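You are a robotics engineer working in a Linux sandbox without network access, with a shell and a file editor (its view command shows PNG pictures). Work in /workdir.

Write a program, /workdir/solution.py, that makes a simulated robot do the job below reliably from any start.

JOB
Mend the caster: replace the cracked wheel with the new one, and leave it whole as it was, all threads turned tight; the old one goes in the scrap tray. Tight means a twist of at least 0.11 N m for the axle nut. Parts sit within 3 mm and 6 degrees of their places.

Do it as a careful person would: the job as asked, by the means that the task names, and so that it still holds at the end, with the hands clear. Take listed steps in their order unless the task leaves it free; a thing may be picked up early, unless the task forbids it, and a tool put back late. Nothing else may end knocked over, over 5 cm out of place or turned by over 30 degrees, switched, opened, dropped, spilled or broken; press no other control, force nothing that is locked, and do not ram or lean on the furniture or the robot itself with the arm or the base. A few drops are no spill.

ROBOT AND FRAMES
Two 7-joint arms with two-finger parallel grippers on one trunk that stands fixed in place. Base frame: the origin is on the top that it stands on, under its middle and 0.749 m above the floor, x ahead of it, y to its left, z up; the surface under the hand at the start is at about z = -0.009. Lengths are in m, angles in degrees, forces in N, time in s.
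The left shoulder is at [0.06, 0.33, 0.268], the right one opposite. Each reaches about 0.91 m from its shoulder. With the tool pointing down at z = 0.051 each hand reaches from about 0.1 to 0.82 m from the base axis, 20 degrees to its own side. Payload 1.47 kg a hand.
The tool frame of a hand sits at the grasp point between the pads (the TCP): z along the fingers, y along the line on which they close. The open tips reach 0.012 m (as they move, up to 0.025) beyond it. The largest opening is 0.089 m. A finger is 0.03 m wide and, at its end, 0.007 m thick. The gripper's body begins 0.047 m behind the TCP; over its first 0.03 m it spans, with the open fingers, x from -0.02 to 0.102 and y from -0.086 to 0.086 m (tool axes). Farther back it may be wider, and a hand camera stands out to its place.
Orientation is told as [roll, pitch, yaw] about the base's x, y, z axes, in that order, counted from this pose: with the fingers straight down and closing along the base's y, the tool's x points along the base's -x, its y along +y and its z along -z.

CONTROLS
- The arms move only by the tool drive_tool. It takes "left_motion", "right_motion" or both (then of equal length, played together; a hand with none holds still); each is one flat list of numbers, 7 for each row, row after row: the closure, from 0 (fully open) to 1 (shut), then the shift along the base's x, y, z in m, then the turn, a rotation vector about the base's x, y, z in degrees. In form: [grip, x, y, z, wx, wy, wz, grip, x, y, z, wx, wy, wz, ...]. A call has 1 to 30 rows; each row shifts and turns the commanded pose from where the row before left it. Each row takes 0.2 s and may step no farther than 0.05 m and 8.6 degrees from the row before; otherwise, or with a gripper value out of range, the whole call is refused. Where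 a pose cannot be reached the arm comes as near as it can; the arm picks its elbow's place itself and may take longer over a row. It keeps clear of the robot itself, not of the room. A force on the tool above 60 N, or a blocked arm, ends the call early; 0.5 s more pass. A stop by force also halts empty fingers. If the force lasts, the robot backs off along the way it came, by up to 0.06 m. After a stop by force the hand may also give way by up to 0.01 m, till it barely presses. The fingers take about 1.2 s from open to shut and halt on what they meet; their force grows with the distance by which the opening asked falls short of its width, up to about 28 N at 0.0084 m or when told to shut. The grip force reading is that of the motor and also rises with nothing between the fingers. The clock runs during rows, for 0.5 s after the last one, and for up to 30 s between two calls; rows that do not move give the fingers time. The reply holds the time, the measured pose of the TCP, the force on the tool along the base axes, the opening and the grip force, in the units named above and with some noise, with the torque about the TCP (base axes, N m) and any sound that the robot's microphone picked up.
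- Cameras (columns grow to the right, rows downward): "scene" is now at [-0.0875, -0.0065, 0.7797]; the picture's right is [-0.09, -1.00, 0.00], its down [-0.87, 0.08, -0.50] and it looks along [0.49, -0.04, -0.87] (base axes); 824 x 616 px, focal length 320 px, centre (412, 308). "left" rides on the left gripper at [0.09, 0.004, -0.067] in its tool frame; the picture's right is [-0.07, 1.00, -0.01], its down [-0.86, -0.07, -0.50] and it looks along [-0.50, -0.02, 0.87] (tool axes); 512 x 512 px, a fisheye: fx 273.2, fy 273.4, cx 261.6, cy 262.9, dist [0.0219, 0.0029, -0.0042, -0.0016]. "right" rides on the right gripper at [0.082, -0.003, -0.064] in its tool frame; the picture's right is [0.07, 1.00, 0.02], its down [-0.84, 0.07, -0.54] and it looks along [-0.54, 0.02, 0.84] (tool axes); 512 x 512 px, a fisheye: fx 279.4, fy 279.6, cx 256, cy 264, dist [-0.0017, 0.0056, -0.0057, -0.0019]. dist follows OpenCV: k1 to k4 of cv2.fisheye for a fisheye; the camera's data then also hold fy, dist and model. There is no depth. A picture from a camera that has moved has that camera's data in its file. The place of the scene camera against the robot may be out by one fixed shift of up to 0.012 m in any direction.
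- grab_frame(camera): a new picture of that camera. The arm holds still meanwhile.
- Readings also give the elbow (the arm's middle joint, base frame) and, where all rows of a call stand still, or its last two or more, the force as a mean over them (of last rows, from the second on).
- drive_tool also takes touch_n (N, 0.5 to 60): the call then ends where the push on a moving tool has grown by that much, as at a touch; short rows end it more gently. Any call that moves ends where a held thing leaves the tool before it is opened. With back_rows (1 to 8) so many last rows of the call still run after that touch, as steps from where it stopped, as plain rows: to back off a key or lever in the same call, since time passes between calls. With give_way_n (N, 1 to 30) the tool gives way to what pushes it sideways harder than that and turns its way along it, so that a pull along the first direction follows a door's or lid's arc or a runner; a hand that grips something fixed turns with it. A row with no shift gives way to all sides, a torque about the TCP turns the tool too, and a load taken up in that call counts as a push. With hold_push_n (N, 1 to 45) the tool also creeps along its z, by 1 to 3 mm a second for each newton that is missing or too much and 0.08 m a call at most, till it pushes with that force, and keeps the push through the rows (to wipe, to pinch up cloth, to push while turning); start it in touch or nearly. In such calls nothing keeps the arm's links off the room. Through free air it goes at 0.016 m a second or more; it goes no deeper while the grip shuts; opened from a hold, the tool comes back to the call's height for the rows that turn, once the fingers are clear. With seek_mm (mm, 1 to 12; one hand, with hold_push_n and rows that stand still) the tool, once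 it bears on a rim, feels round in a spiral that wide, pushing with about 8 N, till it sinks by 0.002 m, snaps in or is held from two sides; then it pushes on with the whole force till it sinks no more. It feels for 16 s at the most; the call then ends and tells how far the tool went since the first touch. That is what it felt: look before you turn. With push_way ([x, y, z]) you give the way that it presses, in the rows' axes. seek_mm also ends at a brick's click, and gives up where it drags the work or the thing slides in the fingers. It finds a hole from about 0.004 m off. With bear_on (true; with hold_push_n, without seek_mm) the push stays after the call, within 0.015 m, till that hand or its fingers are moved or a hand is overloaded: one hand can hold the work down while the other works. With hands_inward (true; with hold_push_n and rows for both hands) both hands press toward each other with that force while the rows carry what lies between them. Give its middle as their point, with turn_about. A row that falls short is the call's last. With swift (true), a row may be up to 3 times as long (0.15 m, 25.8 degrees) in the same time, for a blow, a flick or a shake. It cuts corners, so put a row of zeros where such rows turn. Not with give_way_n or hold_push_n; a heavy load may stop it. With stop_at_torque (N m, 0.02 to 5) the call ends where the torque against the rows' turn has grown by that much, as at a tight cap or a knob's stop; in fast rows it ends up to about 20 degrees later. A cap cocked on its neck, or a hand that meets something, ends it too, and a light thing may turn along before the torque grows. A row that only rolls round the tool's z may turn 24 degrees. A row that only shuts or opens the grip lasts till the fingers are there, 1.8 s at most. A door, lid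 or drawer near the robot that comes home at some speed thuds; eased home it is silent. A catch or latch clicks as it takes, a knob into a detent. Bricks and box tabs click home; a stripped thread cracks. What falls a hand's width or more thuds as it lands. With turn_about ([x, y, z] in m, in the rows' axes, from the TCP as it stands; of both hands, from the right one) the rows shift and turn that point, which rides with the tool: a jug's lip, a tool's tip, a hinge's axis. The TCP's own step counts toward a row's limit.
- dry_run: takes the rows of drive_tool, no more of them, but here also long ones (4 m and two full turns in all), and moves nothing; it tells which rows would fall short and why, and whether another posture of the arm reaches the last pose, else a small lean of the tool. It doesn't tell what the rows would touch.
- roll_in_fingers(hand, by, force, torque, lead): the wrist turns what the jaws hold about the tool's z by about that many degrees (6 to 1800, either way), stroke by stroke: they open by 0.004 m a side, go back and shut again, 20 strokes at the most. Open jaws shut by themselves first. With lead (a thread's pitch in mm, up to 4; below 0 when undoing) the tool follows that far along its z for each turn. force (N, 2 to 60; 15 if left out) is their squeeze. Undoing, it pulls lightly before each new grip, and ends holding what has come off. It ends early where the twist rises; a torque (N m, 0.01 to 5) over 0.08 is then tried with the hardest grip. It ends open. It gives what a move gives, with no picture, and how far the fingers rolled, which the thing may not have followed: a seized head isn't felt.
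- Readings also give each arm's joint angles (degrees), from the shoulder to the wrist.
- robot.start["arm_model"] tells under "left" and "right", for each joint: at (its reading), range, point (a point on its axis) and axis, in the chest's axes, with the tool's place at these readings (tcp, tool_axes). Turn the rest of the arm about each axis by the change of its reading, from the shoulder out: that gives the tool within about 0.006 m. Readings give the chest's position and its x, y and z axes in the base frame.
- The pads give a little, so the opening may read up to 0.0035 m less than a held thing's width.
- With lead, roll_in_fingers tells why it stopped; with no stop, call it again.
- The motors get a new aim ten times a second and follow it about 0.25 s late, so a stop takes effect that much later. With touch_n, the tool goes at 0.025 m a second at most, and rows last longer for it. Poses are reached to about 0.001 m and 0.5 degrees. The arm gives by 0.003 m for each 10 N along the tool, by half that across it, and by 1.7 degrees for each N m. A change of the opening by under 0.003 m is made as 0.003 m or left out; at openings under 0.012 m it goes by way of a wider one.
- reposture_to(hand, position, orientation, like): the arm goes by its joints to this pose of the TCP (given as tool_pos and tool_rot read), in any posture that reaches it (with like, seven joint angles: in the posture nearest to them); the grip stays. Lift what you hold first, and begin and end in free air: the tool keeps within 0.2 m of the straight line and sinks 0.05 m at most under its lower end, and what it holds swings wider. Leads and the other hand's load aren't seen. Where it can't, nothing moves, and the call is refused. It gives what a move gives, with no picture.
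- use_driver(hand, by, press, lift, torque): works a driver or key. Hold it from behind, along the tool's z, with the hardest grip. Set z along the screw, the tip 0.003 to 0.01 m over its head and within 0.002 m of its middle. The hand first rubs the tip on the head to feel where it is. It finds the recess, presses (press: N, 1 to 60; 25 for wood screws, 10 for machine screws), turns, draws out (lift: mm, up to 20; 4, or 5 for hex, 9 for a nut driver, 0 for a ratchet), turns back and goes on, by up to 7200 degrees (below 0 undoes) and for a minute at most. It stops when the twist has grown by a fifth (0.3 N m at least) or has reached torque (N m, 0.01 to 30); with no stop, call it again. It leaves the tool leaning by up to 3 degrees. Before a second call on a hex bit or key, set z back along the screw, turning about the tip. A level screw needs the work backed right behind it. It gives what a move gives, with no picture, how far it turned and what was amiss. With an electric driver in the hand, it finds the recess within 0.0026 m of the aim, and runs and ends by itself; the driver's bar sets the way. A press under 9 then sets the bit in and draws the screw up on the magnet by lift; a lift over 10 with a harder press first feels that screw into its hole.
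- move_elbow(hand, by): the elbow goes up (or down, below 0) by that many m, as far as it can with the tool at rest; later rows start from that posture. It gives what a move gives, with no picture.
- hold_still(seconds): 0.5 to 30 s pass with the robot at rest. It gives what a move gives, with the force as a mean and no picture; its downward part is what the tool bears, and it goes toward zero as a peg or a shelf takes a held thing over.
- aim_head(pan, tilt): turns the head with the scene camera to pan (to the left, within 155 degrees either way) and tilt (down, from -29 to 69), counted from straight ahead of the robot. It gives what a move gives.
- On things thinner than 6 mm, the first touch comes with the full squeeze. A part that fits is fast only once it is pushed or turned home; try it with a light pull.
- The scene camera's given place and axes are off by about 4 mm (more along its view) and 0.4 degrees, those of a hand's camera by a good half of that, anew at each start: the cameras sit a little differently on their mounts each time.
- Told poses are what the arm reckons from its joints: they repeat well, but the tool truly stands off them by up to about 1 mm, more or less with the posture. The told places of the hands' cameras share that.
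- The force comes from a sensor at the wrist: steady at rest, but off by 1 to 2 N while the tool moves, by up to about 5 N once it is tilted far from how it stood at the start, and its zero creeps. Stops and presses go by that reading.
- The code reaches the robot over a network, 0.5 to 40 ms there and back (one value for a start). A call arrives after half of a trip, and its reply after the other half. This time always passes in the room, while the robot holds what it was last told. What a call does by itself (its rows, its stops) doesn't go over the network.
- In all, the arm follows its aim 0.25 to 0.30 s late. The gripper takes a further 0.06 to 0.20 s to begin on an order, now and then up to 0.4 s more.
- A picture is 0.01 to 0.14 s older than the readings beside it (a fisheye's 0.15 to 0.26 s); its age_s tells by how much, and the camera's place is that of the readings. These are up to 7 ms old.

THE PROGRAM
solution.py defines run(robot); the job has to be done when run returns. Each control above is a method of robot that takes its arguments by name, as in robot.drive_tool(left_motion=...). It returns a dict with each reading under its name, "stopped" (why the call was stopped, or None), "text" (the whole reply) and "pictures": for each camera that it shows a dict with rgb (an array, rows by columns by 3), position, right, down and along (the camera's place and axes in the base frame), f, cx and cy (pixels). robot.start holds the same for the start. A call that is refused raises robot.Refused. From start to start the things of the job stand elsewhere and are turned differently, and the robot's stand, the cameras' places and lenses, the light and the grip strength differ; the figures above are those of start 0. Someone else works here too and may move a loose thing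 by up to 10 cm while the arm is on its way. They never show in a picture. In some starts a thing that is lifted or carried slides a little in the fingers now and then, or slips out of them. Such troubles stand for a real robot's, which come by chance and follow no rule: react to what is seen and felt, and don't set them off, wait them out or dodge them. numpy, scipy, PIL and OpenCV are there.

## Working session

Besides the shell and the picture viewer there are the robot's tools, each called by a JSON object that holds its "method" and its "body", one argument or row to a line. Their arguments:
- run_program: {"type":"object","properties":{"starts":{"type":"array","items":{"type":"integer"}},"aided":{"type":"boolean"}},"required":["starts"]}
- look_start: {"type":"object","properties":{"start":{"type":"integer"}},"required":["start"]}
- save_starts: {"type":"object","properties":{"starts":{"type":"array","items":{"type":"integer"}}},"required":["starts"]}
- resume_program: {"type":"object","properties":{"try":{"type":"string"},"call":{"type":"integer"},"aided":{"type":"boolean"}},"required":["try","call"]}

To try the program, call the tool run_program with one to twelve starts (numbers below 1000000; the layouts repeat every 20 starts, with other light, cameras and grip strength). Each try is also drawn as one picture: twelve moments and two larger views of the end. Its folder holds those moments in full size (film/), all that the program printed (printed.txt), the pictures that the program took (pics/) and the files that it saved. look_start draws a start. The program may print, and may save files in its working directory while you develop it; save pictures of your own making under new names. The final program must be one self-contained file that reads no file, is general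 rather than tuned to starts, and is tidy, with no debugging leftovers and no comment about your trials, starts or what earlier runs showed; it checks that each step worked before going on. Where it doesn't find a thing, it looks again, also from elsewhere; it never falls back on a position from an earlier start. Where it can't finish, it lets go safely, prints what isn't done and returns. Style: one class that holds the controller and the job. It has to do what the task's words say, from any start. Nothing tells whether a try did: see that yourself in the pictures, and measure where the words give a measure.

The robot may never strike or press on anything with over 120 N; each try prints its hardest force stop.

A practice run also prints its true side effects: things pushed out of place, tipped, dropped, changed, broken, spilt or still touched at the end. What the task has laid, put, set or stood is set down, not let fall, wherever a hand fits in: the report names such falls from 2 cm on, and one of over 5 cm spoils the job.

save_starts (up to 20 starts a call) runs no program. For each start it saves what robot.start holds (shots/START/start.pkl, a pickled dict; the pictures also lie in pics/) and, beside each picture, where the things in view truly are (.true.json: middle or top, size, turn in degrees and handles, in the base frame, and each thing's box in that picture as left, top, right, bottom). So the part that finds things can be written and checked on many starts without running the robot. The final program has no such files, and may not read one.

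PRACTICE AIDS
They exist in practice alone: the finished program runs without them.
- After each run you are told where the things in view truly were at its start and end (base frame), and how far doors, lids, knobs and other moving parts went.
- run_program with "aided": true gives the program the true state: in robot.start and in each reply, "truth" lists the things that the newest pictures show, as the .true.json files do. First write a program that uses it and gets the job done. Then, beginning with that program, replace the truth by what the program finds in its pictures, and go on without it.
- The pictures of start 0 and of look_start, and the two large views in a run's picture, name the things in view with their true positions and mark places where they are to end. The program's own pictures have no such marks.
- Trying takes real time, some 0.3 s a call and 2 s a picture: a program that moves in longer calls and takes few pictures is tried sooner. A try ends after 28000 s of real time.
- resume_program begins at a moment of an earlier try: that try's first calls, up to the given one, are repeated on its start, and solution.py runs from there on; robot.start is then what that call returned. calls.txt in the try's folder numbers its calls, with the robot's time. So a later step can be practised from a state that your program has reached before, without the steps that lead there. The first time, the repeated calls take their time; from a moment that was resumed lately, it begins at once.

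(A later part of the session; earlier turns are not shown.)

```bash
cd /workdir && cat sol.py | head -480
```

```text
"""Mends a caster that is clamped to the table with its axle upright.

One hand takes cap, nut, washer, spacer, guard and bearing off the axle and sets them down on free spots of the table,
lays the cracked wheel in the scrap tray, and builds the stack up again on the new wheel. The cameras say where things
lie; heights and the line of the axle are felt. Lengths are in metres, angles in degrees, forces in newtons.
"""
from dataclasses import dataclass
from typing import Callable, Optional

import cv2
import numpy as np
from scipy import ndimage

SHOULDER = {"left": np.array([0.06, 0.33]), "right": np.array([0.06, -0.33])}
SIDE = {"left": 1, "right": -1}
OTHER = {"left": "right", "right": "left"}
FULL_GAP = 0.089
FULL_REACH = 0.722
AXLE_TOP = 0.117
CAP_TOP = 0.124
MAP_CELL = 0.004
ATTEMPTS = 6
SEAT_TOLERANCE = 0.0015
TRAY_RIM = 0.035
TRAY_FLOOR = 0.004
NUT_PITCH_MM = 1.5
NUT_TORQUE = 0.19
BODY_OUTLINE = np.array([(x, side * y) for side in (-1, 1)
                         for x, y in ((-0.03, 0.03), (-0.03, 0.086), (0.03, 0.086), (0.065, 0.04), (0.105, 0.03))])


def wrap(angle):
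    return (angle + 180) % 360 - 180


def heading(angle):
    return np.array([np.cos(np.radians(angle)), np.sin(np.radians(angle))])


def tool_axes(yaw):
    """The x and y axes, as rows, of a tool that points straight down."""
    return np.array([-heading(yaw), heading(yaw + 90)])


def distance(a, b):
    return np.linalg.norm(np.asarray(a) - b, axis=-1)


def tip_reach(gap):
    """How far the finger tips stand out beyond the TCP at this opening."""
    return np.interp(gap, [0, 0.017, 0.027, 0.04, 0.055, 0.07, 0.089],
                     [0.0239, 0.0248, 0.0247, 0.0237, 0.0218, 0.0184, 0.012])


def ramp(value, zero, one):
    return np.clip((value - zero) / (one - zero), 0, 1)


def red(r, g, b):
    return ramp((r - np.maximum(g, b)) / (r + 20), 0.25, 0.45)


def blue(r, g, b):
    return ramp((b - r) / (b + 20), 0.2, 0.35)


def brass(r, g, b):
    return ramp((np.minimum(r, g) - b) / (r + 20), 0.1, 0.2)


def steel(r, g, b):
    return ramp(abs(r - b) / (np.maximum(r, b) + 20), 0.4, 0.25)


def black(r, g, b):
    value = np.maximum(np.maximum(r, g), b)
    return ramp(value / (np.median(value) + 1), 0.9, 0.6) * (1 - red(r, g, b)) * (1 - blue(r, g, b))


def channels(colours):
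    return np.moveaxis(colours, -1, 0)


def project(picture, points):
    """Pixel columns and rows of base-frame points, and whether they lie in the picture."""
    rays = points - picture["position"]
    x, y, z = (rays @ np.asarray(picture[axis]) for axis in ("right", "down", "along"))
    off_axis = np.maximum(np.hypot(x, y), 1e-9)
    angle = np.arctan2(off_axis, z)
    if picture.get("model") == "fisheye":
        scale = angle * np.polyval([*picture["dist"][::-1], 1], angle ** 2) / off_axis
    else:
        scale = 1 / np.maximum(z, 1e-6)
    cols = picture["cx"] + picture["f"] * scale * x
    rows = picture["cy"] + picture.get("fy", picture["f"]) * scale * y
    height, width = picture["rgb"].shape[:2]
    return cols, rows, (angle < 1.02) & (cols > 1) & (cols < width - 2) & (rows > 1) & (rows < height - 2)


def square_grid(centre, half, cell):
    steps = np.arange(-round(half / cell), round(half / cell) + 1) * cell
    return np.stack(np.meshgrid(centre[0] + steps, centre[1] + steps, indexing="ij"), axis=-1)


def plan_view(picture, grid, z):
    """The picture's colours on a level grid at height z, and which cells it shows."""
    cols, rows, seen = project(picture, np.dstack([grid, np.full(grid.shape[:2], z)]))
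    colours = cv2.remap(picture["rgb"].astype(np.float32), cols.astype(np.float32), rows.astype(np.float32),
                        cv2.INTER_LINEAR, borderMode=cv2.BORDER_REPLICATE)
    return colours, seen


def correlate(values, kernel):
    return cv2.filter2D(values.astype(np.float32), -1, kernel.astype(np.float32), borderType=cv2.BORDER_CONSTANT)


def ring_mean(values, inner, outer):
    """Mean of the values over a ring round each cell; the radii are in cells."""
    radius = distance(square_grid((0, 0), outer + 1, 1), 0)
    ring = (radius >= inner) & (radius <= outer)
    return correlate(values, ring / ring.sum())


def gradients(colours):
    """The gradient of each colour channel as a complex number."""
    along_x, along_y = np.gradient(cv2.GaussianBlur(np.sqrt(colours + 4), (0, 0), 1.2), axis=(0, 1))
    return along_x + 1j * along_y


def circle_fits(colours, seen, radii):
    """For each radius (in cells) and each cell, how far edges run along that circle round it; 1 is all the way."""
    slopes = gradients(colours)
    edges = seen * (slopes ** 2).sum(-1) / ((abs(slopes) ** 2).sum(-1) + 0.03)
    offsets = square_grid((0, 0), max(radii) + 3, 1) @ [1, 1j]
    for radius in radii:
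        weights = np.exp(-(abs(offsets) - radius) ** 2)
        kernel = weights / weights.sum() * np.exp(2j * np.angle(offsets))
        yield correlate(edges.real, kernel.real) + correlate(edges.imag, kernel.imag)


def peak(score, grid):
    index = np.unravel_index(np.argmax(score), score.shape)
    return grid[index].copy(), float(score[index])


@dataclass(eq=False)
class Part:
    """A part of the stack, with the measures that it has on a caster of nominal size."""
    name: str
    width: float  # where the fingers take it
    radius: float
    height: float
    seat: float  # of its foot above the table when it is on the axle
    grip: float  # of the finger tips above its foot
    colour: Callable
    circles: dict  # radii of its round edges, by their height above its foot
    slack: float = 0.002  # how far above its seat it may come to rest when it is merely slipped on
    place: Optional[np.ndarray] = None  # where it was last seen or left, when off the axle
    perch: float = 0.0  # of its foot above the table there


def make_parts():
    """The parts of the stack from the top down, and then the new wheel."""
    wheel_circles = {0.031: (0.0139, 0.019, 0.045, 0.049), 0.016: (0.06,)}
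    bearing_circles = {0.0155: (0.0053, 0.0081, 0.0113, 0.0136)}
    return [Part("cap", 0.0192, 0.0096, 0.0156, 0.1084, 0.002, black, {0.0156: (0.0096,), 0: (0.0096,)}, 0.0035),
            Part("nut", 0.0174, 0.009, 0.0105, 0.096, 0.001, steel, {0.0105: (0.0048, 0.0088)}, 0.016),
            Part("washer", 0.0265, 0.0133, 0.004, 0.0912, 0.0004, brass, {0.004: (0.0053, 0.0134)}),
            Part("spacer", 0.018, 0.009, 0.0087, 0.0825, 0.001, steel, {0.0087: (0.0051, 0.0092)}),
            Part("guard", 0.054, 0.027, 0.0115, 0.071, 0.0015, red, {0.0115: (0.005, 0.027)}),
            Part("bearing", 0.0265, 0.0133, 0.0155, 0.0635, 0.0082, steel, bearing_circles, 0.0085),
            Part("cracked wheel", 0.038, 0.06, 0.031, 0.039, 0.022, black, wheel_circles),
            Part("new wheel", 0.038, 0.06, 0.031, 0.039, 0.022, blue, wheel_circles)]


def map_grid(cell):
    return square_grid((0.25, 0), 0.72, cell)


def find_caster(picture, table):
    """The axle in a scene picture: a red guard on a dark wheel."""
    cell = 0.002
    grid = map_grid(cell)
    colours, seen = plan_view(picture, grid, table + 0.078)
    guard = ring_mean(red(*channels(colours)) * seen, 0.012 / cell, 0.027 / cell)
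    wheel = ring_mean(black(*channels(colours)) * seen, 0.029 / cell, 0.055 / cell)
    place, score = peak(guard * wheel, grid)
    return place if score > 0.25 else None


def find_new_wheel(picture, table):
    """The new wheel in a scene picture: a blue disc on the table."""
    cell = 0.002
    grid = map_grid(cell)
    colours, seen = plan_view(picture, grid, table + 0.028)
    disc = blue(*channels(colours)) * seen
    place, score = peak(ring_mean(disc, 0, 0.046 / cell) - ring_mean(disc, 0.05 / cell, 0.07 / cell), grid)
    return place if score > 0.45 else None


def find_tray(picture, table):
    """The middle of the scrap tray in a scene picture: a yellow square."""
    cell = 0.002
    grid = map_grid(cell)
    colours, seen = plan_view(picture, grid, table + 0.8 * TRAY_RIM)
    colours = cv2.GaussianBlur(colours, (0, 0), 1)
    r, g, b = channels(colours)
    yellow = (np.minimum(r, g) - b) * seen
    rough, strength = peak(ring_mean(yellow, 0, 0.07 / cell), grid)
    away = distance(grid, rough)
    tints = np.dstack([colours / (colours.sum(-1, keepdims=True) + 30), 0.15 * yellow / max(strength, 1)])
    inside, outside = np.median(tints[away < 0.07], 0), np.median(tints[(away > 0.14) & (away < 0.2)], 0)
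    mask = distance(tints, inside) < np.minimum(distance(tints, outside), distance(inside, outside))
    mask = ndimage.binary_fill_holes(ndimage.binary_closing(mask & (away < 0.17), iterations=2))
    labels, count = ndimage.label(ndimage.binary_opening(mask, iterations=4))
    if count == 0:
        return None
    largest = labels == 1 + np.argmax(np.bincount(labels.ravel())[1:])
    middle, sides, _ = cv2.minAreaRect((grid[largest] * 1000).astype(np.float32))
    return np.array(middle) / 1000 if 145 < min(sides) and max(sides) < 235 else None


def find_clutter(picture, table):
    """The map cells in which a scene picture shows anything but the bare table."""
    grid = map_grid(MAP_CELL)
    colours, seen = plan_view(picture, grid, table)
    r, g, b = channels(np.log(cv2.GaussianBlur(colours, (0, 0), 0.8) + 12))
    tints = np.dstack([r - g, g - b, (r + g + b) / 3])
    ahead = seen & (abs(grid[..., 0] - 0.225) < 0.275) & (abs(grid[..., 1]) < 0.6)
    mean, spread = np.median(tints[ahead], 0), np.diag([0.03, 0.05, 0.15]) ** 2
    for _ in range(4):
        unlike = np.sqrt(np.einsum("...i,ij,...j", tints - mean, np.linalg.inv(spread), tints - mean))
        wood = tints[ahead & (unlike <= max(3, np.percentile(unlike[ahead], 10)))]
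        mean, spread = wood.mean(0), np.cov(wood.T) + np.diag([0.01, 0.015, 0.03]) ** 2
    return ndimage.binary_opening((unlike > 4.5) | ~seen, np.ones((2, 2)))


def room_map(obstacles):
    """For each map cell, the distance to the nearest obstacle."""
    return ndimage.distance_transform_edt(~obstacles) * MAP_CELL


def read_map(values, points):
    cells = (np.atleast_2d(points) - map_grid(0.72)[0, 0]) / MAP_CELL
    return ndimage.map_coordinates(values, cells.T, order=1, mode="nearest")


def upright_joints(hand, azimuth, radius, z):
    """Joint angles of an arm that lies in one upright plane, elbow up and tool down."""
    out, up = radius - 0.076, z - 0.021
    upper, upper_bend = np.hypot(0.0525, 0.293), np.arctan2(0.0525, 0.293)
    fore, fore_bend = np.hypot(0.0775, 0.3425), np.arctan2(0.0775, 0.3425)
    bend = np.arccos((out ** 2 + up ** 2 - upper ** 2 - fore ** 2) / (2 * upper * fore))
    lean = np.arctan2(out, up) - np.arctan2(fore * np.sin(bend), upper + fore * np.cos(bend))
    shoulder, elbow = np.degrees([lean - upper_bend, bend + upper_bend + fore_bend])
    return [-SIDE[hand] * azimuth, shoulder, 0, elbow, 0, 180 - shoulder - elbow, 0]


def floats(values):
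    return [float(value) for value in np.ravel(values)]


class Trouble(Exception):
    """A step did not work."""


class Dropped(Trouble):
    """The part left the fingers."""


class OutOfReach(Trouble):
    """The working arm cannot get there."""


class CasterRepair:
    def __init__(self, robot):
        self.robot = robot
        self.reply = robot.start
        self.hand = "left"
        self.aim = self.tcp  # the commanded place of the TCP
        self.opening = FULL_GAP  # the commanded opening
        self.held = None
        self.hang = 0.0  # from the TCP down to the foot of the held part
        self.offset = 0.0  # from the TCP to the middle of the held part, along the tool's x
        self.table = -0.005
        self.size = 1.0  # of this caster against the nominal one
        self.axis = None
        self.work_yaw = 0.0
        self.tray = None
        self.head_room = None  # map of the distances to tall things
        self.scene_error = np.zeros(2)
        self.camera_errors = {"left": [], "right": []}  # in the tool's axes
        self.parts = make_parts()
        *self.small_parts, self.old_wheel, self.new_wheel = self.parts
        self.cap, self.nut, _, _, self.guard, self.bearing = self.small_parts

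    # ------------------------------------------------------------------ the job

    def run(self):
        steps = [("find the caster, the new wheel and the tray", self.survey, None),
                 ("measure the caster", self.measure_caster, None)]
        steps += [(f"take off the {part.name}", self.take_off, part) for part in self.small_parts]
        steps += [("lay the cracked wheel in the scrap tray", self.scrap, self.old_wheel)]
        steps += [(f"fit the {part.name}", self.fit, part) for part in [self.new_wheel, *self.small_parts[::-1]]]
        try:
            while steps:
                self.insist(*steps[0])
                steps.pop(0)
            print("The caster is mended and the cracked wheel lies in the scrap tray.")
        except (Trouble, self.robot.Refused) as trouble:
            print(f"Stopped, because {trouble}. Not done: {'; '.join(step[0] for step in steps)}.")
        self.withdraw()

    def insist(self, title, step, part):
        """Does a step; after a mishap, sorts that out and does the step again."""
        for attempt in range(ATTEMPTS):
            try:
                if attempt and part:
                    self.recover(part)
                return step(part) if part else step()
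            except Trouble as trouble:
                if attempt == ATTEMPTS - 1:
                    raise
                print(f"Trying again to {title}: {trouble}.")

    def recover(self, part):
        """Leaves the hand empty, and feels whether a part that fell over the axle is on it."""
        if self.held:
            self.park(part)
        elif part.place is not None and distance(part.place, self.axis) < 0.012:
            if self.grip_on_axle(part):
                self.release(on_axle=True)

    def survey(self):
        self.take_up_station(self.hand)
        found = {}
        for pan, tilt in ((0, 64), (30, 60), (-30, 60), (0, 45)):
            self.reply = self.robot.aim_head(pan=pan, tilt=tilt)
            picture = self.scene()
            for finder in (find_caster, find_new_wheel, find_tray):
                if found.get(finder) is None:
                    found[finder] = finder(picture, self.table)
            if all(place is not None for place in found.values()):
                break
            self.fold(self.hand, 80, 0.36)
        else:
            raise Trouble("the caster, the new wheel or the tray is not to be seen")
        self.axis, self.new_wheel.place, self.tray = found.values()
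        self.map_tall_things(picture)
        if distance(self.axis, SHOULDER[self.hand]) < 0.3:
            self.take_up_station(OTHER[self.hand])
        self.fold(self.hand, -20, 0.36)
        self.work_yaw = self.azimuth(self.axis) + 180

    def measure_caster(self):
        """Feels the height of the table and of the cap, and finds the line of the axle by sight and by grip."""
        self.set_opening(0)
        self.travel(self.free_spot(self.cap), self.table + 0.02)
        self.move(z=self.table + 0.05)
        self.table = self.feel_height(self.table - 0.025)
        seen_from_afar = self.axis.copy()
        self.sight_axis()
        self.set_opening(0)
        self.move(self.axis, self.table + CAP_TOP + 0.036)
        size = (self.feel_height(self.table + CAP_TOP - 0.012) - self.table) / CAP_TOP
        if abs(size - 1) > 0.09:
            raise Trouble("the top of the cap was not felt")
        self.size = size
        if not self.grip_on_axle(self.cap, 90):
            raise Trouble("the cap is not where it was seen")
        self.release(on_axle=True)
        self.scene_error += seen_from_afar - self.axis
        self.new_wheel.place -= seen_from_afar - self.axis

    def take_off(self, part):
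        self.fetch(part)
        self.park(part)

    def scrap(self, wheel):
        self.fetch(wheel)
        self.tray = self.look_for_tray()
        self.set_down(self.tray, self.table + TRAY_FLOOR)

    def fit(self, part):
        if part.place is not None:
            self.pick_up(part)
            self.slip_on(part)
        if part is self.nut:
            self.tighten()
        elif self.held:
            self.release(on_axle=True)
        if not self.is_home(part):
            self.pull_off(part)
            raise Trouble(f"the {part.name} did not go home")

    def let_go(self):
        """Sets down whatever is still held on what lies under it."""
        if self.held:
            self.move(z=self.table + self.hang - 0.005, step=0.003, touch=4)
            self.release()

    def withdraw(self):
        for step in (self.let_go, self.draw_back):
            try:
                step()
            except (Trouble, self.robot.Refused) as trouble:
                print(f"While taking the hand away: {trouble}.")

    # ------------------------------------------------------------------ work on the axle

    def level(self, height):
        """The z of a nominal height on the caster."""
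        return self.table + height * self.size

    def fetch(self, part):
        if part.place is None:
            self.pull_off(part)
        else:
            self.pick_up(part)

    def grip_on_axle(self, part, turn=0):
        """Takes hold of the part at its seat. The cap draws the hand to the axle's middle, which tells its line."""
        self.travel(self.axis, self.level(part.seat), self.work_yaw + turn * SIDE[self.hand], self.gap_for(part))
        if not self.grip(part, self.axis, self.level(part.seat)):
            return False
        if part is self.cap:
            across = tool_axes(self.yaw)[1]
            self.axis = self.axis + across * (across @ (self.tcp[:2] - self.axis))
        return True

    def pull_off(self, part):
        if not self.grip_on_axle(part):
            raise Trouble(f"the {part.name} was not felt on the axle")
        if part is self.nut:
            self.unscrew()
        self.move(z=self.aim[2] + 0.016, step=0.003)
        self.move(z=self.travel_height, step=0.008)

    def unscrew(self):
        self.held = None
        for _ in range(6):
            self.reply = self.robot.roll_in_fingers(hand=self.hand, by=-1800, lead=-NUT_PITCH_MM, force=28, torque=0.6)
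            self.aim = self.tcp
            if "come off" in self.stop:
                self.held, self.opening = self.nut, 0
                return
            self.opening = self.gap
            if self.aim[2] - self.hang > self.level(AXLE_TOP) - 0.004:
                break
        raise Trouble("the nut did not come off")

    def tighten(self):
        if not self.held and not self.grip_on_axle(self.nut):
            raise Trouble("the nut was not felt on the axle")
        self.held = self.nut.place = None
        for _ in range(5):
            self.reply = self.robot.roll_in_fingers(hand=self.hand, by=1800, lead=NUT_PITCH_MM, force=25,
                                                    torque=NUT_TORQUE)
            self.aim, self.opening = self.tcp, self.gap
            if "torque asked for" in self.stop:
                return
        raise Trouble("the nut did not get tight")

    def slip_on(self, part):
        """Lowers the held part over the axle as far as it goes by itself, feeling for the way wherever it catches."""
        in_line = self.axis - self.offset * tool_axes(self.work_yaw)[0]
        seated = self.level(part.seat) + self.hang
        self.travel(in_line, seated, self.work_yaw)
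        self.move(z=self.level(AXLE_TOP) + self.hang + 0.007, step=0.005, touch=4)
        self.settle(in_line)
        for seek in (2, 2, 4, 2, None):
            self.move(z=seated - 0.004, step=0.002, touch=4)
            if self.tcp[2] < seated + part.slack:
                break
            if seek is None:
                raise Trouble(f"the {part.name} would not go onto the axle")
            self.drive([self.row()] * 6, hold_push_n=5, seek_mm=seek)
            self.aim = self.tcp
        if part is self.new_wheel:
            self.move(z=self.aim[2] + 0.001)
```

```bash
cd /workdir && sed -n '481,1100p' sol.py; cat dev.py; cat ed.py; cat lg.sh; cat exp.py
```

```text
            self.move(in_line, turn=0)
            self.settle(in_line)
            self.move(z=seated - 0.004, step=0.001, touch=3)

    def coax_bearing(self, turn):
        """Centres the wheel and eases it round under the bearing, which sinks into its pocket as the two line up."""
        if self.grip_on_axle(self.new_wheel, turn):
            share = np.linspace(0, 1, 31)
            path = (0.0014 * np.sin(np.pi * share) * heading(1620 * share)).T
            self.drive([self.row((*shift, 0)) for shift in np.diff(path, axis=0)])
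            self.release(on_axle=True)

    def proud(self, part):
        """How far the top of a part on the axle stands above where it belongs, as the finger tips feel it."""
        top = self.level(part.seat + part.height)
        opening = 0 if part is self.cap else max(0.0132, part.width - 0.01) * self.size
        self.move(z=max(self.aim[2], top + part.slack + 0.005 + tip_reach(opening)), step=0.01)
        self.move(self.axis, turn=0, opening=opening)
        self.set_opening(opening)
        return self.feel_height(top - 0.004) - top

    def is_home(self, part):
        """Tells whether a part sits fully on its seat, after helping it there if need be."""
        if part is self.cap:
            return self.snap_cap()
        for turn in (90, 0, 90, 0) if part is self.bearing else ():
            if self.proud(part) < SEAT_TOLERANCE:
                return True
            self.coax_bearing(turn)
        for force in () if part is self.nut else (20, 42):
            if self.proud(part) < SEAT_TOLERANCE:
                return True
            self.press(force)
        return self.proud(part) < SEAT_TOLERANCE

    def snap_cap(self):
        self.proud(self.cap)
        for force in (20, 32, 46):
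            if "snap" in self.press(force):
                break
        return self.proud(self.cap) < SEAT_TOLERANCE

    # ------------------------------------------------------------------ work on the table

    def foot(self, part):
        return self.table + part.perch

    def park(self, part):
        self.rise()
        self.set_down(self.free_spot(part), self.table)
        seen, _ = self.close_look(part)
        if seen is None:
            raise Trouble(f"the {part.name} does not stand where it was set down")
        if part is not self.cap:
            self.camera_errors[self.hand].append(self.camera_error + tool_axes(self.yaw) @ (seen - part.place))

    def set_down(self, place, floor):
        self.travel(place, floor + self.hang)
        self.move(z=floor + self.hang + 0.05)
        touched = (self.move(z=floor + self.hang + 0.008, step=0.005, touch=3)
                   or self.move(z=floor + self.hang - 0.008, step=0.001, touch=2.5))
        if not touched or self.tcp[2] - self.hang > floor + 0.015:
            raise Trouble(f"the place for the {self.held.name} is not free")
        self.held.perch = floor - self.table
        self.release()

    def pick_up(self, part, may_hand_over=True):
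        try:
            yaw = self.go_over(part)
        except OutOfReach:
            if not may_hand_over:
                raise
            self.hand_over(part)
            yaw = self.go_over(part)
        self.move(part.place, self.foot(part) + part.height + 0.037, wrap(yaw - self.yaw))
        if not self.grip(part, part.place, self.foot(part)):
            raise Trouble(f"the fingers missed the {part.name}")
        self.rise()

    def go_over(self, part):
        """Brings the open hand close over a loose part, wherever that is by now; gives the yaw to take it with."""
        for _ in range(4):
            self.travel(part.place, self.foot(part) + part.grip + 0.024, opening=self.gap_for(part))
            seen, yaw = self.close_look(part)
            if seen is None:
                self.search(part)
                continue
            moved = distance(seen, part.place)
            if moved > (0.002 if part is self.cap else 0.001):
                part.place = seen
            if moved < 0.005:
                return yaw
        raise Trouble(f"the {part.name} was not found")

    def hand_over(self, part):
        """Has the other arm bring a part within reach."""
        worker = self.hand
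        self.take_up_station(OTHER[worker])
        try:
            self.pick_up(part, may_hand_over=False)
            self.set_down(self.free_spot(part, SHOULDER), self.table)
        finally:
            self.let_go()
            self.take_up_station(worker)

    def free_spot(self, part, hands=()):
        """The spot nearest to the axle with room for the part and for the hand."""
        grid = map_grid(MAP_CELL)
        margins = [room_map(find_clutter(self.scene(), self.table)) - max(part.radius + 0.02, part.width / 2 + 0.045),
                   self.head_room - 0.125, distance(grid, self.axis) - 0.17, distance(grid, 0) - 0.18]
        margins += [0.17 - abs(distance(grid, SHOULDER[hand]) - 0.45) for hand in (self.hand, *hands)]
        margins += [distance(grid, other.place) - part.radius - other.radius - 0.04
                    for other in self.parts if other is not part and other.place is not None]
        return peak(20 * np.minimum(margins, 0).sum(0) - distance(grid, self.axis), grid)[0]

    # ------------------------------------------------------------------ looking

    def scene(self):
        picture = self.robot.grab_frame(camera="scene")["pictures"]["scene"]
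        return dict(picture, position=np.array(picture["position"]) - [*self.scene_error, 0])

    @property
    def camera_error(self):
        errors = self.camera_errors[self.hand]
        return np.median(errors, axis=0) if errors else np.zeros(2)

    def hand_picture(self):
        self.reply = self.robot.hold_still(seconds=0.5)
        picture = self.robot.grab_frame(camera=self.hand)["pictures"][self.hand]
        return dict(picture, position=np.array(picture["position"]) - [*self.camera_error @ tool_axes(self.yaw), 0])

    def map_tall_things(self, picture):
        """Takes every large patch that is neither table nor a thing of the job for something tall."""
        grid = map_grid(MAP_CELL)
        patches = ndimage.binary_closing(np.pad(find_clutter(picture, self.table), 3, "edge"), iterations=3)[3:-3, 3:-3]
        for place, radius in ((self.tray, 0.11), (self.axis, 0.075), (self.new_wheel.place, 0.07)):
            patches &= distance(grid, place) > radius
        self.head_room = np.maximum(room_map(room_map(~patches) > 0.065) - 0.075, 0)

    def sight_axis(self):
        """Looks at the guard with the hand at two yaws, which tells the axle from the camera's own error."""
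        equations, sightings = [], []
        for yaw in (self.work_yaw, self.work_yaw + 90 * SIDE[self.hand]):
            self.travel(self.axis, self.level(CAP_TOP), yaw, 0.05)
            cell = 0.0004
            grid = square_grid(self.axis, 0.07, cell)
            colours, seen = plan_view(self.hand_picture(), grid, self.level(self.guard.seat + self.guard.height))
            radii = self.guard.radius / cell * np.arange(0.9, 1.11, 0.02)
            redness = ring_mean(red(*channels(colours)), 0.016 / cell, 0.025 / cell)
            place, score = peak(np.max(list(circle_fits(colours, seen, radii)), 0) * ramp(redness, 0.2, 0.5), grid)
            if score < 0.35:
                self.survey()
                raise Trouble("the guard was not seen from above")
            equations.append(np.hstack([np.eye(2), tool_axes(self.yaw).T]))
            sightings.append(place)
        solution = np.linalg.solve(np.vstack(equations), np.hstack(sightings))
        self.axis = solution[:2]
        self.camera_errors[self.hand] = [self.camera_error + solution[2:]]

    def match(self, picture, part, centre, reach, cell):
        """The best place for the part within reach of the centre, and how well it fits there, from 0 to 1."""
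        grid = square_grid(centre, reach + 1.1 * part.radius, cell)
        fits = []
        for height, radii in sorted(part.circles.items()):
            colours, seen = plan_view(picture, grid, self.foot(part) + height * self.size)
            fits += circle_fits(colours, seen, np.array(radii) * self.size / cell)
        score = np.exp(np.log(np.maximum(fits, 0.05)).mean(0)) * (distance(grid, centre) < reach)
        score *= part.colour(*channels(ring_mean(colours, 0.0055 / cell, 0.8 * part.radius / cell)))
        for other in self.parts:
            if other is not part and other.place is not None:
                score *= distance(grid, other.place) > 0.015
        return peak(score, grid)

    def close_look(self, part):
        """The place of the part under the hand, or None, and the nearest yaw that lays the pads on a nut's flats."""
        self.move(z=self.foot(part) + part.height + part.radius + 0.055)
        picture = self.hand_picture()
        place, score = self.match(picture, part, self.aim[:2], 0.03, 0.0004)
        if score < (0.4 if part.colour in (black, blue) else 0.6):
            return None, self.yaw
        if part is not self.nut:
            return place, self.yaw
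        grid = square_grid(place, 0.012, 0.0004)
        slopes = gradients(plan_view(picture, grid, self.foot(part) + part.height * self.size)[0])
        slopes = slopes[abs(distance(grid, place) - 0.0087) < 0.0015]
        flat = np.angle((abs(slopes) ** 2 * np.exp(6j * np.angle(slopes))).sum(), deg=True) / 6
        return place, self.yaw + wrap(6 * (flat - 90 - self.yaw)) / 6

    def search(self, part):
        """Looks from higher up, and then from all round, for a part that is not where it was."""
        centre = part.place
        for shift in [np.zeros(2)] + [0.18 * heading(angle) for angle in range(0, 360, 60)]:
            try:
                self.travel(self.over(centre + shift)[:2], opening=FULL_GAP)
            except OutOfReach:
                continue
            under_camera = self.aim[:2] + 0.03 * tool_axes(self.yaw)[0]
            place, score = self.match(self.hand_picture(), part, under_camera, 0.15, 0.0008)
            if score > (0.45 if part.colour is black else 0.7):
                part.place = place
                return
        raise Trouble(f"the {part.name} was not found")

    def look_for_tray(self):
        tray = find_tray(self.scene(), self.table)
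        if tray is None:
            self.travel(SHOULDER[self.hand] + [0.36, 0])
            tray = find_tray(self.scene(), self.table)
        if tray is None:
            raise Trouble("the scrap tray is not to be seen")
        return tray

    # ------------------------------------------------------------------ the hand

    def gap_for(self, part):
        return part.width * self.size + 0.016

    def set_opening(self, opening):
        self.opening = opening
        self.drive([self.row()])

    def grip(self, part, middle, foot):
        """Lowers the open fingers round a part and shuts them; tells whether they hold something of its width."""
        width = part.width * self.size
        z = foot + part.grip * self.size + tip_reach(width)
        self.move(z=min(self.aim[2], foot + part.height * self.size + tip_reach(self.opening) + 0.012))
        self.move(z=z, step=0.003, touch=3)
        if self.tcp[2] > z + 0.003:
            return False
        self.set_opening(0)
        if abs(self.gap - width) > 0.003:
            self.set_opening(self.gap_for(part))
            return False
        self.held, self.hang = part, self.tcp[2] - foot
        self.offset = tool_axes(self.yaw)[0] @ (middle - self.tcp[:2])
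        return True

    def release(self, on_axle=False):
        part, self.held = self.held, None
        part.place = None if on_axle else self.tcp[:2] + self.offset * tool_axes(self.yaw)[0]
        self.set_opening(self.gap_for(part))

    def feel_height(self, lowest):
        """Lowers the finger tips till they touch, and gives the z at which they do."""
        reach = tip_reach(self.opening)
        if not self.move(z=lowest + reach, step=0.0012, touch=2.5):
            raise Trouble("the finger tips met nothing where they should")
        return self.tcp[2] - reach

    def press(self, force):
        """Presses down with the finger tips and lifts them off again; gives the robot's report of the press."""
        self.drive([self.row()] * 6, hold_push_n=force)
        report = self.reply["text"]
        self.drive([self.row((0, 0, 0.001 + 0.0001 * force))] * 3)
        self.aim = self.tcp
        return report

    # ------------------------------------------------------------------ the arm

    @property
    def tcp(self):
        return np.array(self.reply[f"{self.hand}_tool_pos"])

    @property
    def yaw(self):
        return self.reply[f"{self.hand}_tool_rot"][2]

    @property
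    def gap(self):
        return self.reply[f"{self.hand}_finger_gap"]

    @property
    def stop(self):
        return self.reply.get("stopped") or ""

    @property
    def travel_height(self):
        return max(self.table + 0.172, self.level(AXLE_TOP) + 0.015 + (self.hang if self.held else 0))

    def azimuth(self, place):
        x, y = place[:2] - SHOULDER[self.hand]
        return np.degrees(np.arctan2(y, x))

    def row(self, shift=(0, 0, 0), turn=(0, 0, 0)):
        return [np.clip(1 - self.opening / FULL_GAP, 0, 1), *shift, *turn]

    def drive(self, rows, **options):
        """Plays rows with the working hand; tells whether a touch ended them."""
        self.reply = self.robot.drive_tool(**{f"{self.hand}_motion": floats(rows)}, **options)
        touched = "as much as was asked" in self.stop
        fault = "hand out of reach" if "out of reach" in self.reply["text"] else self.stop
        if fault and not touched and "seek_mm" not in options:
            self.reply = self.robot.hold_still(seconds=1)
            self.aim = self.tcp
            self.check_hold()
            raise Trouble(f"a move was cut short ({fault})")
        self.check_hold()
        return touched

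    def check_hold(self):
        part = self.held
        if part and self.gap < part.width * self.size - 0.005:
            self.aim = self.tcp
            self.held, part.place, part.perch = None, self.tcp[:2], 0
            self.set_opening(self.gap_for(part))
            raise Dropped(f"the {part.name} slipped out of the fingers")

    def move(self, xy=None, z=None, turn=None, opening=None, step=0.035, touch=None):
        """Moves the TCP in a straight line; with touch, stops at that force and tells whether it did.

        With a turn about the vertical, even of zero, a tool that has come to lean is set upright as well.
        """
        target = np.array([*(self.aim[:2] if xy is None else xy), self.aim[2] if z is None else z])
        shift, turns = target - self.aim, np.zeros(3)
        if turn is not None:
            roll, pitch, yaw = self.reply[f"{self.hand}_tool_rot"]
            lean = roll * heading(yaw) + pitch * heading(yaw + 90)
            turns = np.array([*-lean * (np.linalg.norm(lean) > 0.45), turn])
        if opening is not None:
            self.opening = opening
        count = int(np.ceil(max(np.linalg.norm(shift) / step, np.linalg.norm(turns) / 8, 1)))
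        for done in range(0, count, 30):
            rows = [self.row(shift / count, turns / count)] * min(30, count - done)
            if self.drive(rows, **({"touch_n": touch} if touch else {})):
                self.aim = np.array([*target[:2], self.tcp[2]])
                return True
        self.aim = target + (0.3 * (self.tcp - target) if xy is None else 0)
        return False

    def settle(self, xy):
        """Brings the TCP closely over a point. The arm leaves out tiny steps, so each one rides on a short lift."""
        for lift in (0.002, -0.002) * 3:
            error = self.tcp[:2] - xy
            if np.linalg.norm(error) < 0.0004:
                return
            self.aim[:2] = xy + 0.6 * error
            self.move(xy, self.aim[2] + lift)

    def over(self, place):
        """The point at travel height over a place, or as near to that as the stretched arm comes."""
        z, outward = self.travel_height, place - SHOULDER[self.hand]
        limit = 0.07 + np.sqrt(0.649 ** 2 - (z - 0.021) ** 2)
        return np.array([*SHOULDER[self.hand] + outward * min(1, limit / np.linalg.norm(outward)), z])

    def rise(self):
        if self.aim[2] < self.travel_height - 0.002:
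            on_axle = self.held and distance(self.aim[:2], self.axis) < 0.01
            self.move(self.over(self.aim[:2])[:2], self.travel_height, step=0.008 if on_axle else 0.025)

    def travel(self, place, lowest=None, yaw=None, opening=None):
        """Goes over a place at a safe height, with a yaw at which the hand can then go down to the lowest z."""
        self.rise()
        start, end = self.aim, self.over(place)
        descent = [] if lowest is None else [self.row([*place, lowest + 0.02] - end), self.row((0, 0, -0.02))]
        swing = wrap(self.azimuth(place) - self.azimuth(start))
        wrist = self.reply[f"{self.hand}_joint angles"][6] * SIDE[self.hand]
        choices = self.roomy_yaws(place) if yaw is None else [yaw]
        for choice in choices if distance(place, SHOULDER[self.hand]) < FULL_REACH else []:
            turn = wrap(wrist + choice - self.yaw - swing) - wrist + swing
            for stops, turns in (([end], [turn]), ([start, end], [turn, 0]), ([end, end], [0, turn])):
                rows = [self.row(leg, (0, 0, angle)) for leg, angle in zip(np.diff([start, *stops], axis=0), turns)]
                verdict = self.robot.dry_run(**{f"{self.hand}_motion": floats(rows + descent)})["text"]
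                if "every row is in reach" in verdict:
                    for stop, angle in zip(stops, turns):
                        self.move(stop[:2], stop[2], angle, opening, step=0.025 if self.held else 0.035)
                    return
        raise OutOfReach(f"the {self.hand} arm does not reach {np.round(place, 2)}")

    def roomy_yaws(self, place):
        """Yaws for working low over a place: first those that keep the gripper's body clear and need little turning."""
        def cost(turn):
            outline = place + BODY_OUTLINE @ tool_axes(self.yaw + turn)
            near_tall = np.maximum(0.03 - read_map(self.head_room, outline), 0)
            near_axle = np.maximum(0.075 - distance(outline, self.axis), 0)
            return near_tall.sum() + 3 * near_axle.sum() + abs(turn) * 1e-5
        return [self.yaw + turn for turn in sorted(range(-180, 180, 15), key=cost)]

    def fold(self, hand, outward, radius):
        """Holds an arm up, elbow high, turned by so many degrees to its own side."""
        azimuth, z = SIDE[hand] * outward, 0.45
        self.reply = self.robot.reposture_to(
            hand=hand, position=floats([*SHOULDER[hand] + radius * heading(azimuth), z]),
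            orientation=floats([0, 0, wrap(azimuth + 180)]), like=floats(upright_joints(hand, azimuth, radius, z)))
        self.aim = self.tcp

    def draw_back(self):
        """Takes the hand up and in toward its shoulder, well clear of the work."""
        if self.aim[2] < 0.22 and self.head_room is not None:
            self.travel(SHOULDER[self.hand] + 0.34 * heading(-45 * SIDE[self.hand]))
        self.move(SHOULDER[self.hand] + 0.34 * heading(self.azimuth(self.aim)), 0.43)

    def take_up_station(self, worker):
        """Turns the other arm to the back and makes this one the working arm."""
        for self.hand in (OTHER[worker], worker):
            self.aim, self.opening = self.tcp, self.gap
            self.draw_back()
        for hand, stops, radius in ((OTHER[worker], (120, 172), 0.48), (worker, (-20,), 0.36)):
            for outward in stops:
                self.fold(hand, outward, radius)


def run(robot):
    CasterRepair(robot).run()


# ---- development wrapper
import sys, time, traceback, builtins
_LOG = open('log.txt', 'w', buffering=1)
def log(*a): builtins.print(*a, file=_LOG)
def print(*a): log('PRINT', *a); builtins.print(*[str(x)[:200] for x in a])
def _f(v):
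    if isinstance(v, Part): return v.name
    if isinstance(v, dict): return 'pic'
    if isinstance(v, (tuple, list)): return '(' + ','.join(_f(x) for x in v) + ')'
    if isinstance(v, np.ndarray): return str(np.round(v, 4).tolist()) if v.size < 9 else 'arr'
    if isinstance(v, (float, np.floating)): return '%.4f' % v
    return str(v)
class Proxy:
    def __init__(s, r): s.r = r; s.start = r.start; s.Refused = r.Refused; s.n = 0; s.job = None; s.T = {}; s.np = 0
    def __getattr__(s, name):
        def call(**kw):
            s.n += 1; L = getattr(s.r, name)(**kw); h = s.job.hand
            if name == 'dry_run':
                if 'every' not in L['text']: log('    #%d dry' % s.n, np.round(list(kw.values())[0], 3).tolist(), L['text'][:160].replace('\n', ' '))
            elif name == 'grab_frame':
                s.np += 1; log('    #%d pic %d' % (s.n, s.np), kw['camera'])
                for t in L.get('truth') or []:
                    c = t.get('centre', t.get('top')); key = t['name']
                    if key == 'wheel bearing' and .03 < c[2] < .05 and s.job.axis is not None and distance(c[:2], s.job.axis) < .02: continue
                    v = (np.array(c), t.get('tilt', 0))
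                    if key not in s.T or distance(s.T[key][0], v[0]) > .0015 or abs(v[1] - s.T[key][1]) > 2: log('      T', key, c, 'yaw', t.get('yaw'), 'tilt', t.get('tilt'), t.get('foot_top_z'))
                    s.T[key] = v
            else:
                extra = [l for l in L['text'].split('\n') if l and not l.startswith(('left_', 'right_', 'clock', 'chest', 'head', 'stopped', 'right joints', 'left joints', 'left\'s', 'right\'s'))]
                opt = {k: v for k, v in kw.items() if k in ('touch_n', 'hold_push_n', 'seek_mm', 'by', 'give_way_n')}
                log('    #%d' % s.n, name[:5], opt or '', 't', L['clock'], L[h + '_tool_pos'], L[h + '_tool_rot'], 'F', L[h + '_wrist_force'], 'M', L[h + '_moment'], 'g', L[h + '_finger_gap'], (L['stopped'] or '').replace('the force on the tool changed by as much as was asked', 'TOUCH').split('; the commanded')[0], extra or '')
            return L
        return call
def _trace(name):
    f = getattr(CasterRepair, name)
    def g(self, *a, **k):
        log('>', name, _f(a))
        r = f(self, *a, **k)
        if r is not None: log('<', name, _f(r))
        return r
    setattr(CasterRepair, name, g)
for _n in 'survey measure_caster take_off scrap fit recover grip slip_on is_home park set_down pick_up hand_over free_spot match close_look search look_for_tray feel_height tighten unscrew'.split():
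    if hasattr(CasterRepair, _n): _trace(_n)
def make(robot):
    p = Proxy(robot); job = p.job = CasterRepair(p); return job
def state(job): log('STATE', 'table', _f(job.table), 'size', _f(job.size), 'axis', _f(job.axis), 'scene', _f(job.scene_error), 'cam', _f(job.camera_errors[job.hand]))
def run(robot):
    job = make(robot)
    try: job.run()
    except Exception: print(traceback.format_exc()[-200:]); log(traceback.format_exc())
    state(job); builtins.print('t', job.reply['clock'])
_travel = CasterRepair.travel
def travel(self, *a, **k):
    r = _travel(self, *a, **k)
    if self.held and 'truth' in self.robot.start:
        for t in self.robot.grab_frame(camera=self.hand).get('truth') or []:
            if 'centre' in t and distance(t['centre'], self.tcp) < .045 and self.held.name in t['name']:
                d = tool_axes(self.yaw) @ (t['centre'][:2] - self.tcp[:2])
                log('HELD', self.held.name, 'dx %.1f dy %.1f dz %.1f' % ((d[0] - self.offset) * 1000, d[1] * 1000, (t['centre'][2] - self.held.height * self.size / 2 - self.tcp[2] + self.hang) * 1000), 'tilt', t['tilt'])
    return r
CasterRepair.travel = travel
import re
class Ed:
    def __init__(s,f='sol.py'): s.f=f; s.t=open(f).read()
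    def rep(s,a,b):
        assert s.t.count(a)==1,(s.t.count(a),a); s.t=s.t.replace(a,b)
    def meth(s,name,new,ind='    '):
        m=re.search(r'^%sdef %s\(.*?\n(?=\n+%s\S|\n+\S)'%(ind,name,ind),s.t,re.S|re.M); assert m,name
        s.t=s.t[:m.start()]+new.strip('\n')+'\n'+s.t[m.end():] if new else s.t[:m.start()]+s.t[m.end():].lstrip('\n')
    def save(s): open(s.f,'w').write(s.t); compile(s.t,s.f,'exec')
#!/bin/bash
# lg.sh dir 'pattern' nlines [occurrence]
awk -v p="$2" -v o="${4:-1}" '$0~p{c++} c>=o' runs/$1/log.txt | sed "s/stopped in row//; s/(left hand)//; s/drive //; s/{'touch_n': \([0-9.]*\)}/T\1/; s/, /,/g; s/^  *//" | awk '/ dry /{d++; if(d>2) next} !/ dry /{if(d>2) print "(" d " dry)"; d=0} {print}' | head -$3 | cut -c1-${W:-200}

def run(robot):
    j=make(robot); j.table=-.0001; j.size=1.0129; j.axis=np.array([.3068,-.0157]); j.work_yaw=126.5; j.opening=0
    j.scene_error=np.array([.0132,-.0064]); j.camera_errors['left']=[np.array([.0008,.0007])]*3; j.head_room=np.ones((361,361))
    for p,q in zip(j.parts,[(.35,-.179),(.166,.073),(.342,.369),(.106,-.136),(.43,.375),(.526,.321),(.338,.192)]): p.place=np.array(q)
    j.held=j.new_wheel; j.hang=.046; rng=np.random.default_rng(0)
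    j.slip_on(j.new_wheel); j.release(on_axle=True); B=j.bearing
    for trial in range(9):
        if trial:
            j.grip_on_axle(j.new_wheel); j.move(j.axis+.0016*heading(trial*137)); j.release(on_axle=True)
        j.pick_up(B); t0=j.reply['clock']; j.slip_on(B); j.release(on_axle=True); o=[]
        for turn in (90,0,90,0):
            o.append(round(float(j.proud(B))*1000,1))
            if o[-1]<1.5: break
            j.coax_bearing(turn)
        print(trial,o,'%.0f'%(j.reply['clock']-t0))
        j.pull_off(B); j.set_down(np.array([.2,-.15]),j.table)
```

```bash
cd /workdir && grep -n "T scrap\|PRINT\|free_spot\|look_for_tray" runs/017_start23/log.txt | cut -c1-200; W=220 ./lg.sh 017_start23 '> fit .guard' 40
```

```text
16:      T scrap [0.237, 0.103, -0.006] yaw -88.0 tilt None None
20:> free_spot (cap)
22:< free_spot [0.362, -0.044]
32:      T scrap tray [0.237, 0.103, 0.008] yaw -88.0 tilt 0 [-0.01, 0.026]
63:> free_spot (cap)
66:< free_spot [0.334, 0.26]
100:> free_spot (nut)
103:< free_spot [0.402, 0.292]
132:> free_spot (washer)
135:< free_spot [0.342, 0.332]
164:> free_spot (spacer)
166:< free_spot [0.406, 0.38]
195:> free_spot (guard)
199:< free_spot [0.33, -0.02]
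228:> free_spot (bearing)
231:< free_spot [0.386, 0.224]
259:> look_for_tray ()
262:< look_for_tray [0.2391, 0.1044]
390:PRINT Trying again to fit the guard: the fingers missed the guard.
402:      T scrap [0.246, 0.082, -0.006] yaw -89.0 tilt None None
403:      T scrap tray [0.246, 0.082, 0.008] yaw -89.0 tilt 0 [-0.01, 0.026]
421:PRINT Trying again to fit the guard: the fingers missed the guard.
433:      T scrap [0.253, 0.062, -0.006] yaw -90.0 tilt None None
434:      T scrap tray [0.253, 0.062, 0.008] yaw -90.0 tilt 0 [-0.01, 0.026]
452:PRINT Trying again to fit the guard: the fingers missed the guard.
464:      T scrap [0.263, 0.039, -0.006] yaw -91.0 tilt None None
465:      T scrap tray [0.263, 0.039, 0.008] yaw -91.0 tilt 0 [-0.01, 0.026]
483:PRINT Trying again to fit the guard: the fingers missed the guard.
495:      T scrap [0.274, 0.017, -0.006] yaw -93.0 tilt None None
496:      T scrap tray [0.274, 0.017, 0.008] yaw -93.0 tilt 0 [-0.01, 0.026]
514:PRINT Trying again to fit the guard: the fingers missed the guard.
526:      T scrap [0.286, 0.018, -0.006] yaw -100.0 tilt None None
527:      T scrap tray [0.286, 0.018, 0.008] yaw -100.0 tilt 0 [-0.01, 0.026]
545:PRINT Stopped, because the fingers missed the guard. Not done: fit the guard; fit the spacer; fit the washer; fit the nut; fit the cap.
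> fit (guard)
> pick_up (guard)
#232  t 525.8 [0.1891,-0.1173,0.1628] [-0.1,0.0,-163.3] F [0.1,0.0,-0.2] M [0.04,0.04,0.01] g 0.0164  
#234  t 527.4 [0.3309,-0.02,0.1625] [-0.2,0.0,-163.3] F [0.1,0.1,-0.2] M [0.03,0.03,0.02] g 0.0689  
> close_look (guard)
#235  t 528.6 [0.3312,-0.0205,0.084] [-0.2,0.0,-163.3] F [-0.3,0.2,-0.1] M [0.0,-0.01,0.02] g 0.0689  
#236 hold_  t 529.7 [0.3309,-0.0205,0.0843] [-0.2,0.0,-163.3] F [-0.3,0.1,-0.2] M [0.02,-0.03,0.01] g 0.0689  
#237 pic 29 left
T new wheel [0.189,-0.117,0.045] yaw 72.0 tilt 0 [0.029,0.06]
T wheel bearing [0.188,-0.117,0.061] yaw -104.0 tilt 0 [0.053,0.068]
> match (pic,guard,[0.3304,-0.0204],0.0300,0.0004)
< match ([0.3304,-0.02],0.7307)
< close_look ([0.3304,-0.02],-163.3000)
#238  t 530.7 [0.331,-0.0209,0.0427] [-0.4,0.1,-163.3] F [-1.3,1.2,7.9] M [0.33,0.02,0.03] g 0.0699  
> grip (guard,[0.3301,-0.0204],-0.0092)
#239  t 531.5 [0.3312,-0.0212,0.0364] [-0.6,0.2,-163.3] F [0.5,1.4,7.4] M [0.23,0.11,-0.01] g 0.0712  
#240 T3 t 533.4 [0.3304,-0.0212,0.0224] [0.3,0.2,-163.3] F [0.5,0.0,2.6] M [0.04,0.04,0.02] g 0.0715  7 : TOUCH 
< grip False
PRINT Trying again to fit the guard: the fingers missed the guard.
> recover (guard)
> fit (guard)
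> pick_up (guard)
#241  t 535.8 [0.3302,-0.0201,0.1626] [-0.2,0.2,-163.3] F [0.0,0.4,-0.3] M [-0.03,0.02,0.02] g 0.0697  
#243  t 536.6 [0.3301,-0.0201,0.1624] [-0.2,0.2,-163.3] F [0.1,0.7,-0.3] M [-0.06,0.04,0.01] g 0.0697  
> close_look (guard)
#244  t 537.8 [0.3299,-0.0201,0.084] [-0.2,0.2,-163.3] F [0.4,0.0,-0.3] M [0.03,0.08,0.01] g 0.0697  
#245 hold_  t 538.8 [0.3299,-0.02,0.0841] [-0.2,0.2,-163.3] F [0.5,0.3,-0.2] M [-0.02,0.1,0.01] g 0.0697  
#246 pic 30 left
T thread guard [0.332,-0.032,-0.004] yaw -99.0 tilt 0 [-0.01,0.002]
T cracked wheel [0.248,0.082,0.01] yaw -96.0 tilt 0 [-0.006,0.025]
T scrap [0.246,0.082,-0.006] yaw -89.0 tilt None None
T scrap tray [0.246,0.082,0.008] yaw -89.0 tilt 0 [-0.01,0.026]
> match (pic,guard,[0.33,-0.0203],0.0300,0.0004)
< match ([0.3324,-0.0315],0.6780)
< close_look ([0.3324,-0.0315],-163.3000)
#247  t 540.3 [0.3292,-0.0197,0.162] [-0.1,0.2,-163.3] F [0.3,0.3,-0.5] M [-0.01,0.07,0.02] g 0.0697  
#249  t 541.1 [0.3321,-0.0315,0.1624] [-0.2,0.2,-163.3] F [0.5,0.0,-0.1] M [0.04,0.09,0.02] g 0.0697  
> close_look (guard)
#250  t 542.5 [0.3321,-0.031,0.0834] [-0.2,0.2,-163.3] F [0.2,0.8,0.1] M [-0.09,0.05,0.02] g 0.0697  
#251 hold_  t 543.5 [0.3319,-0.0311,0.0836] [-0.2,0.2,-163.3] F [-0.1,0.6,-0.2] M [-0.05,0.01,0.01] g 0.0697  
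```

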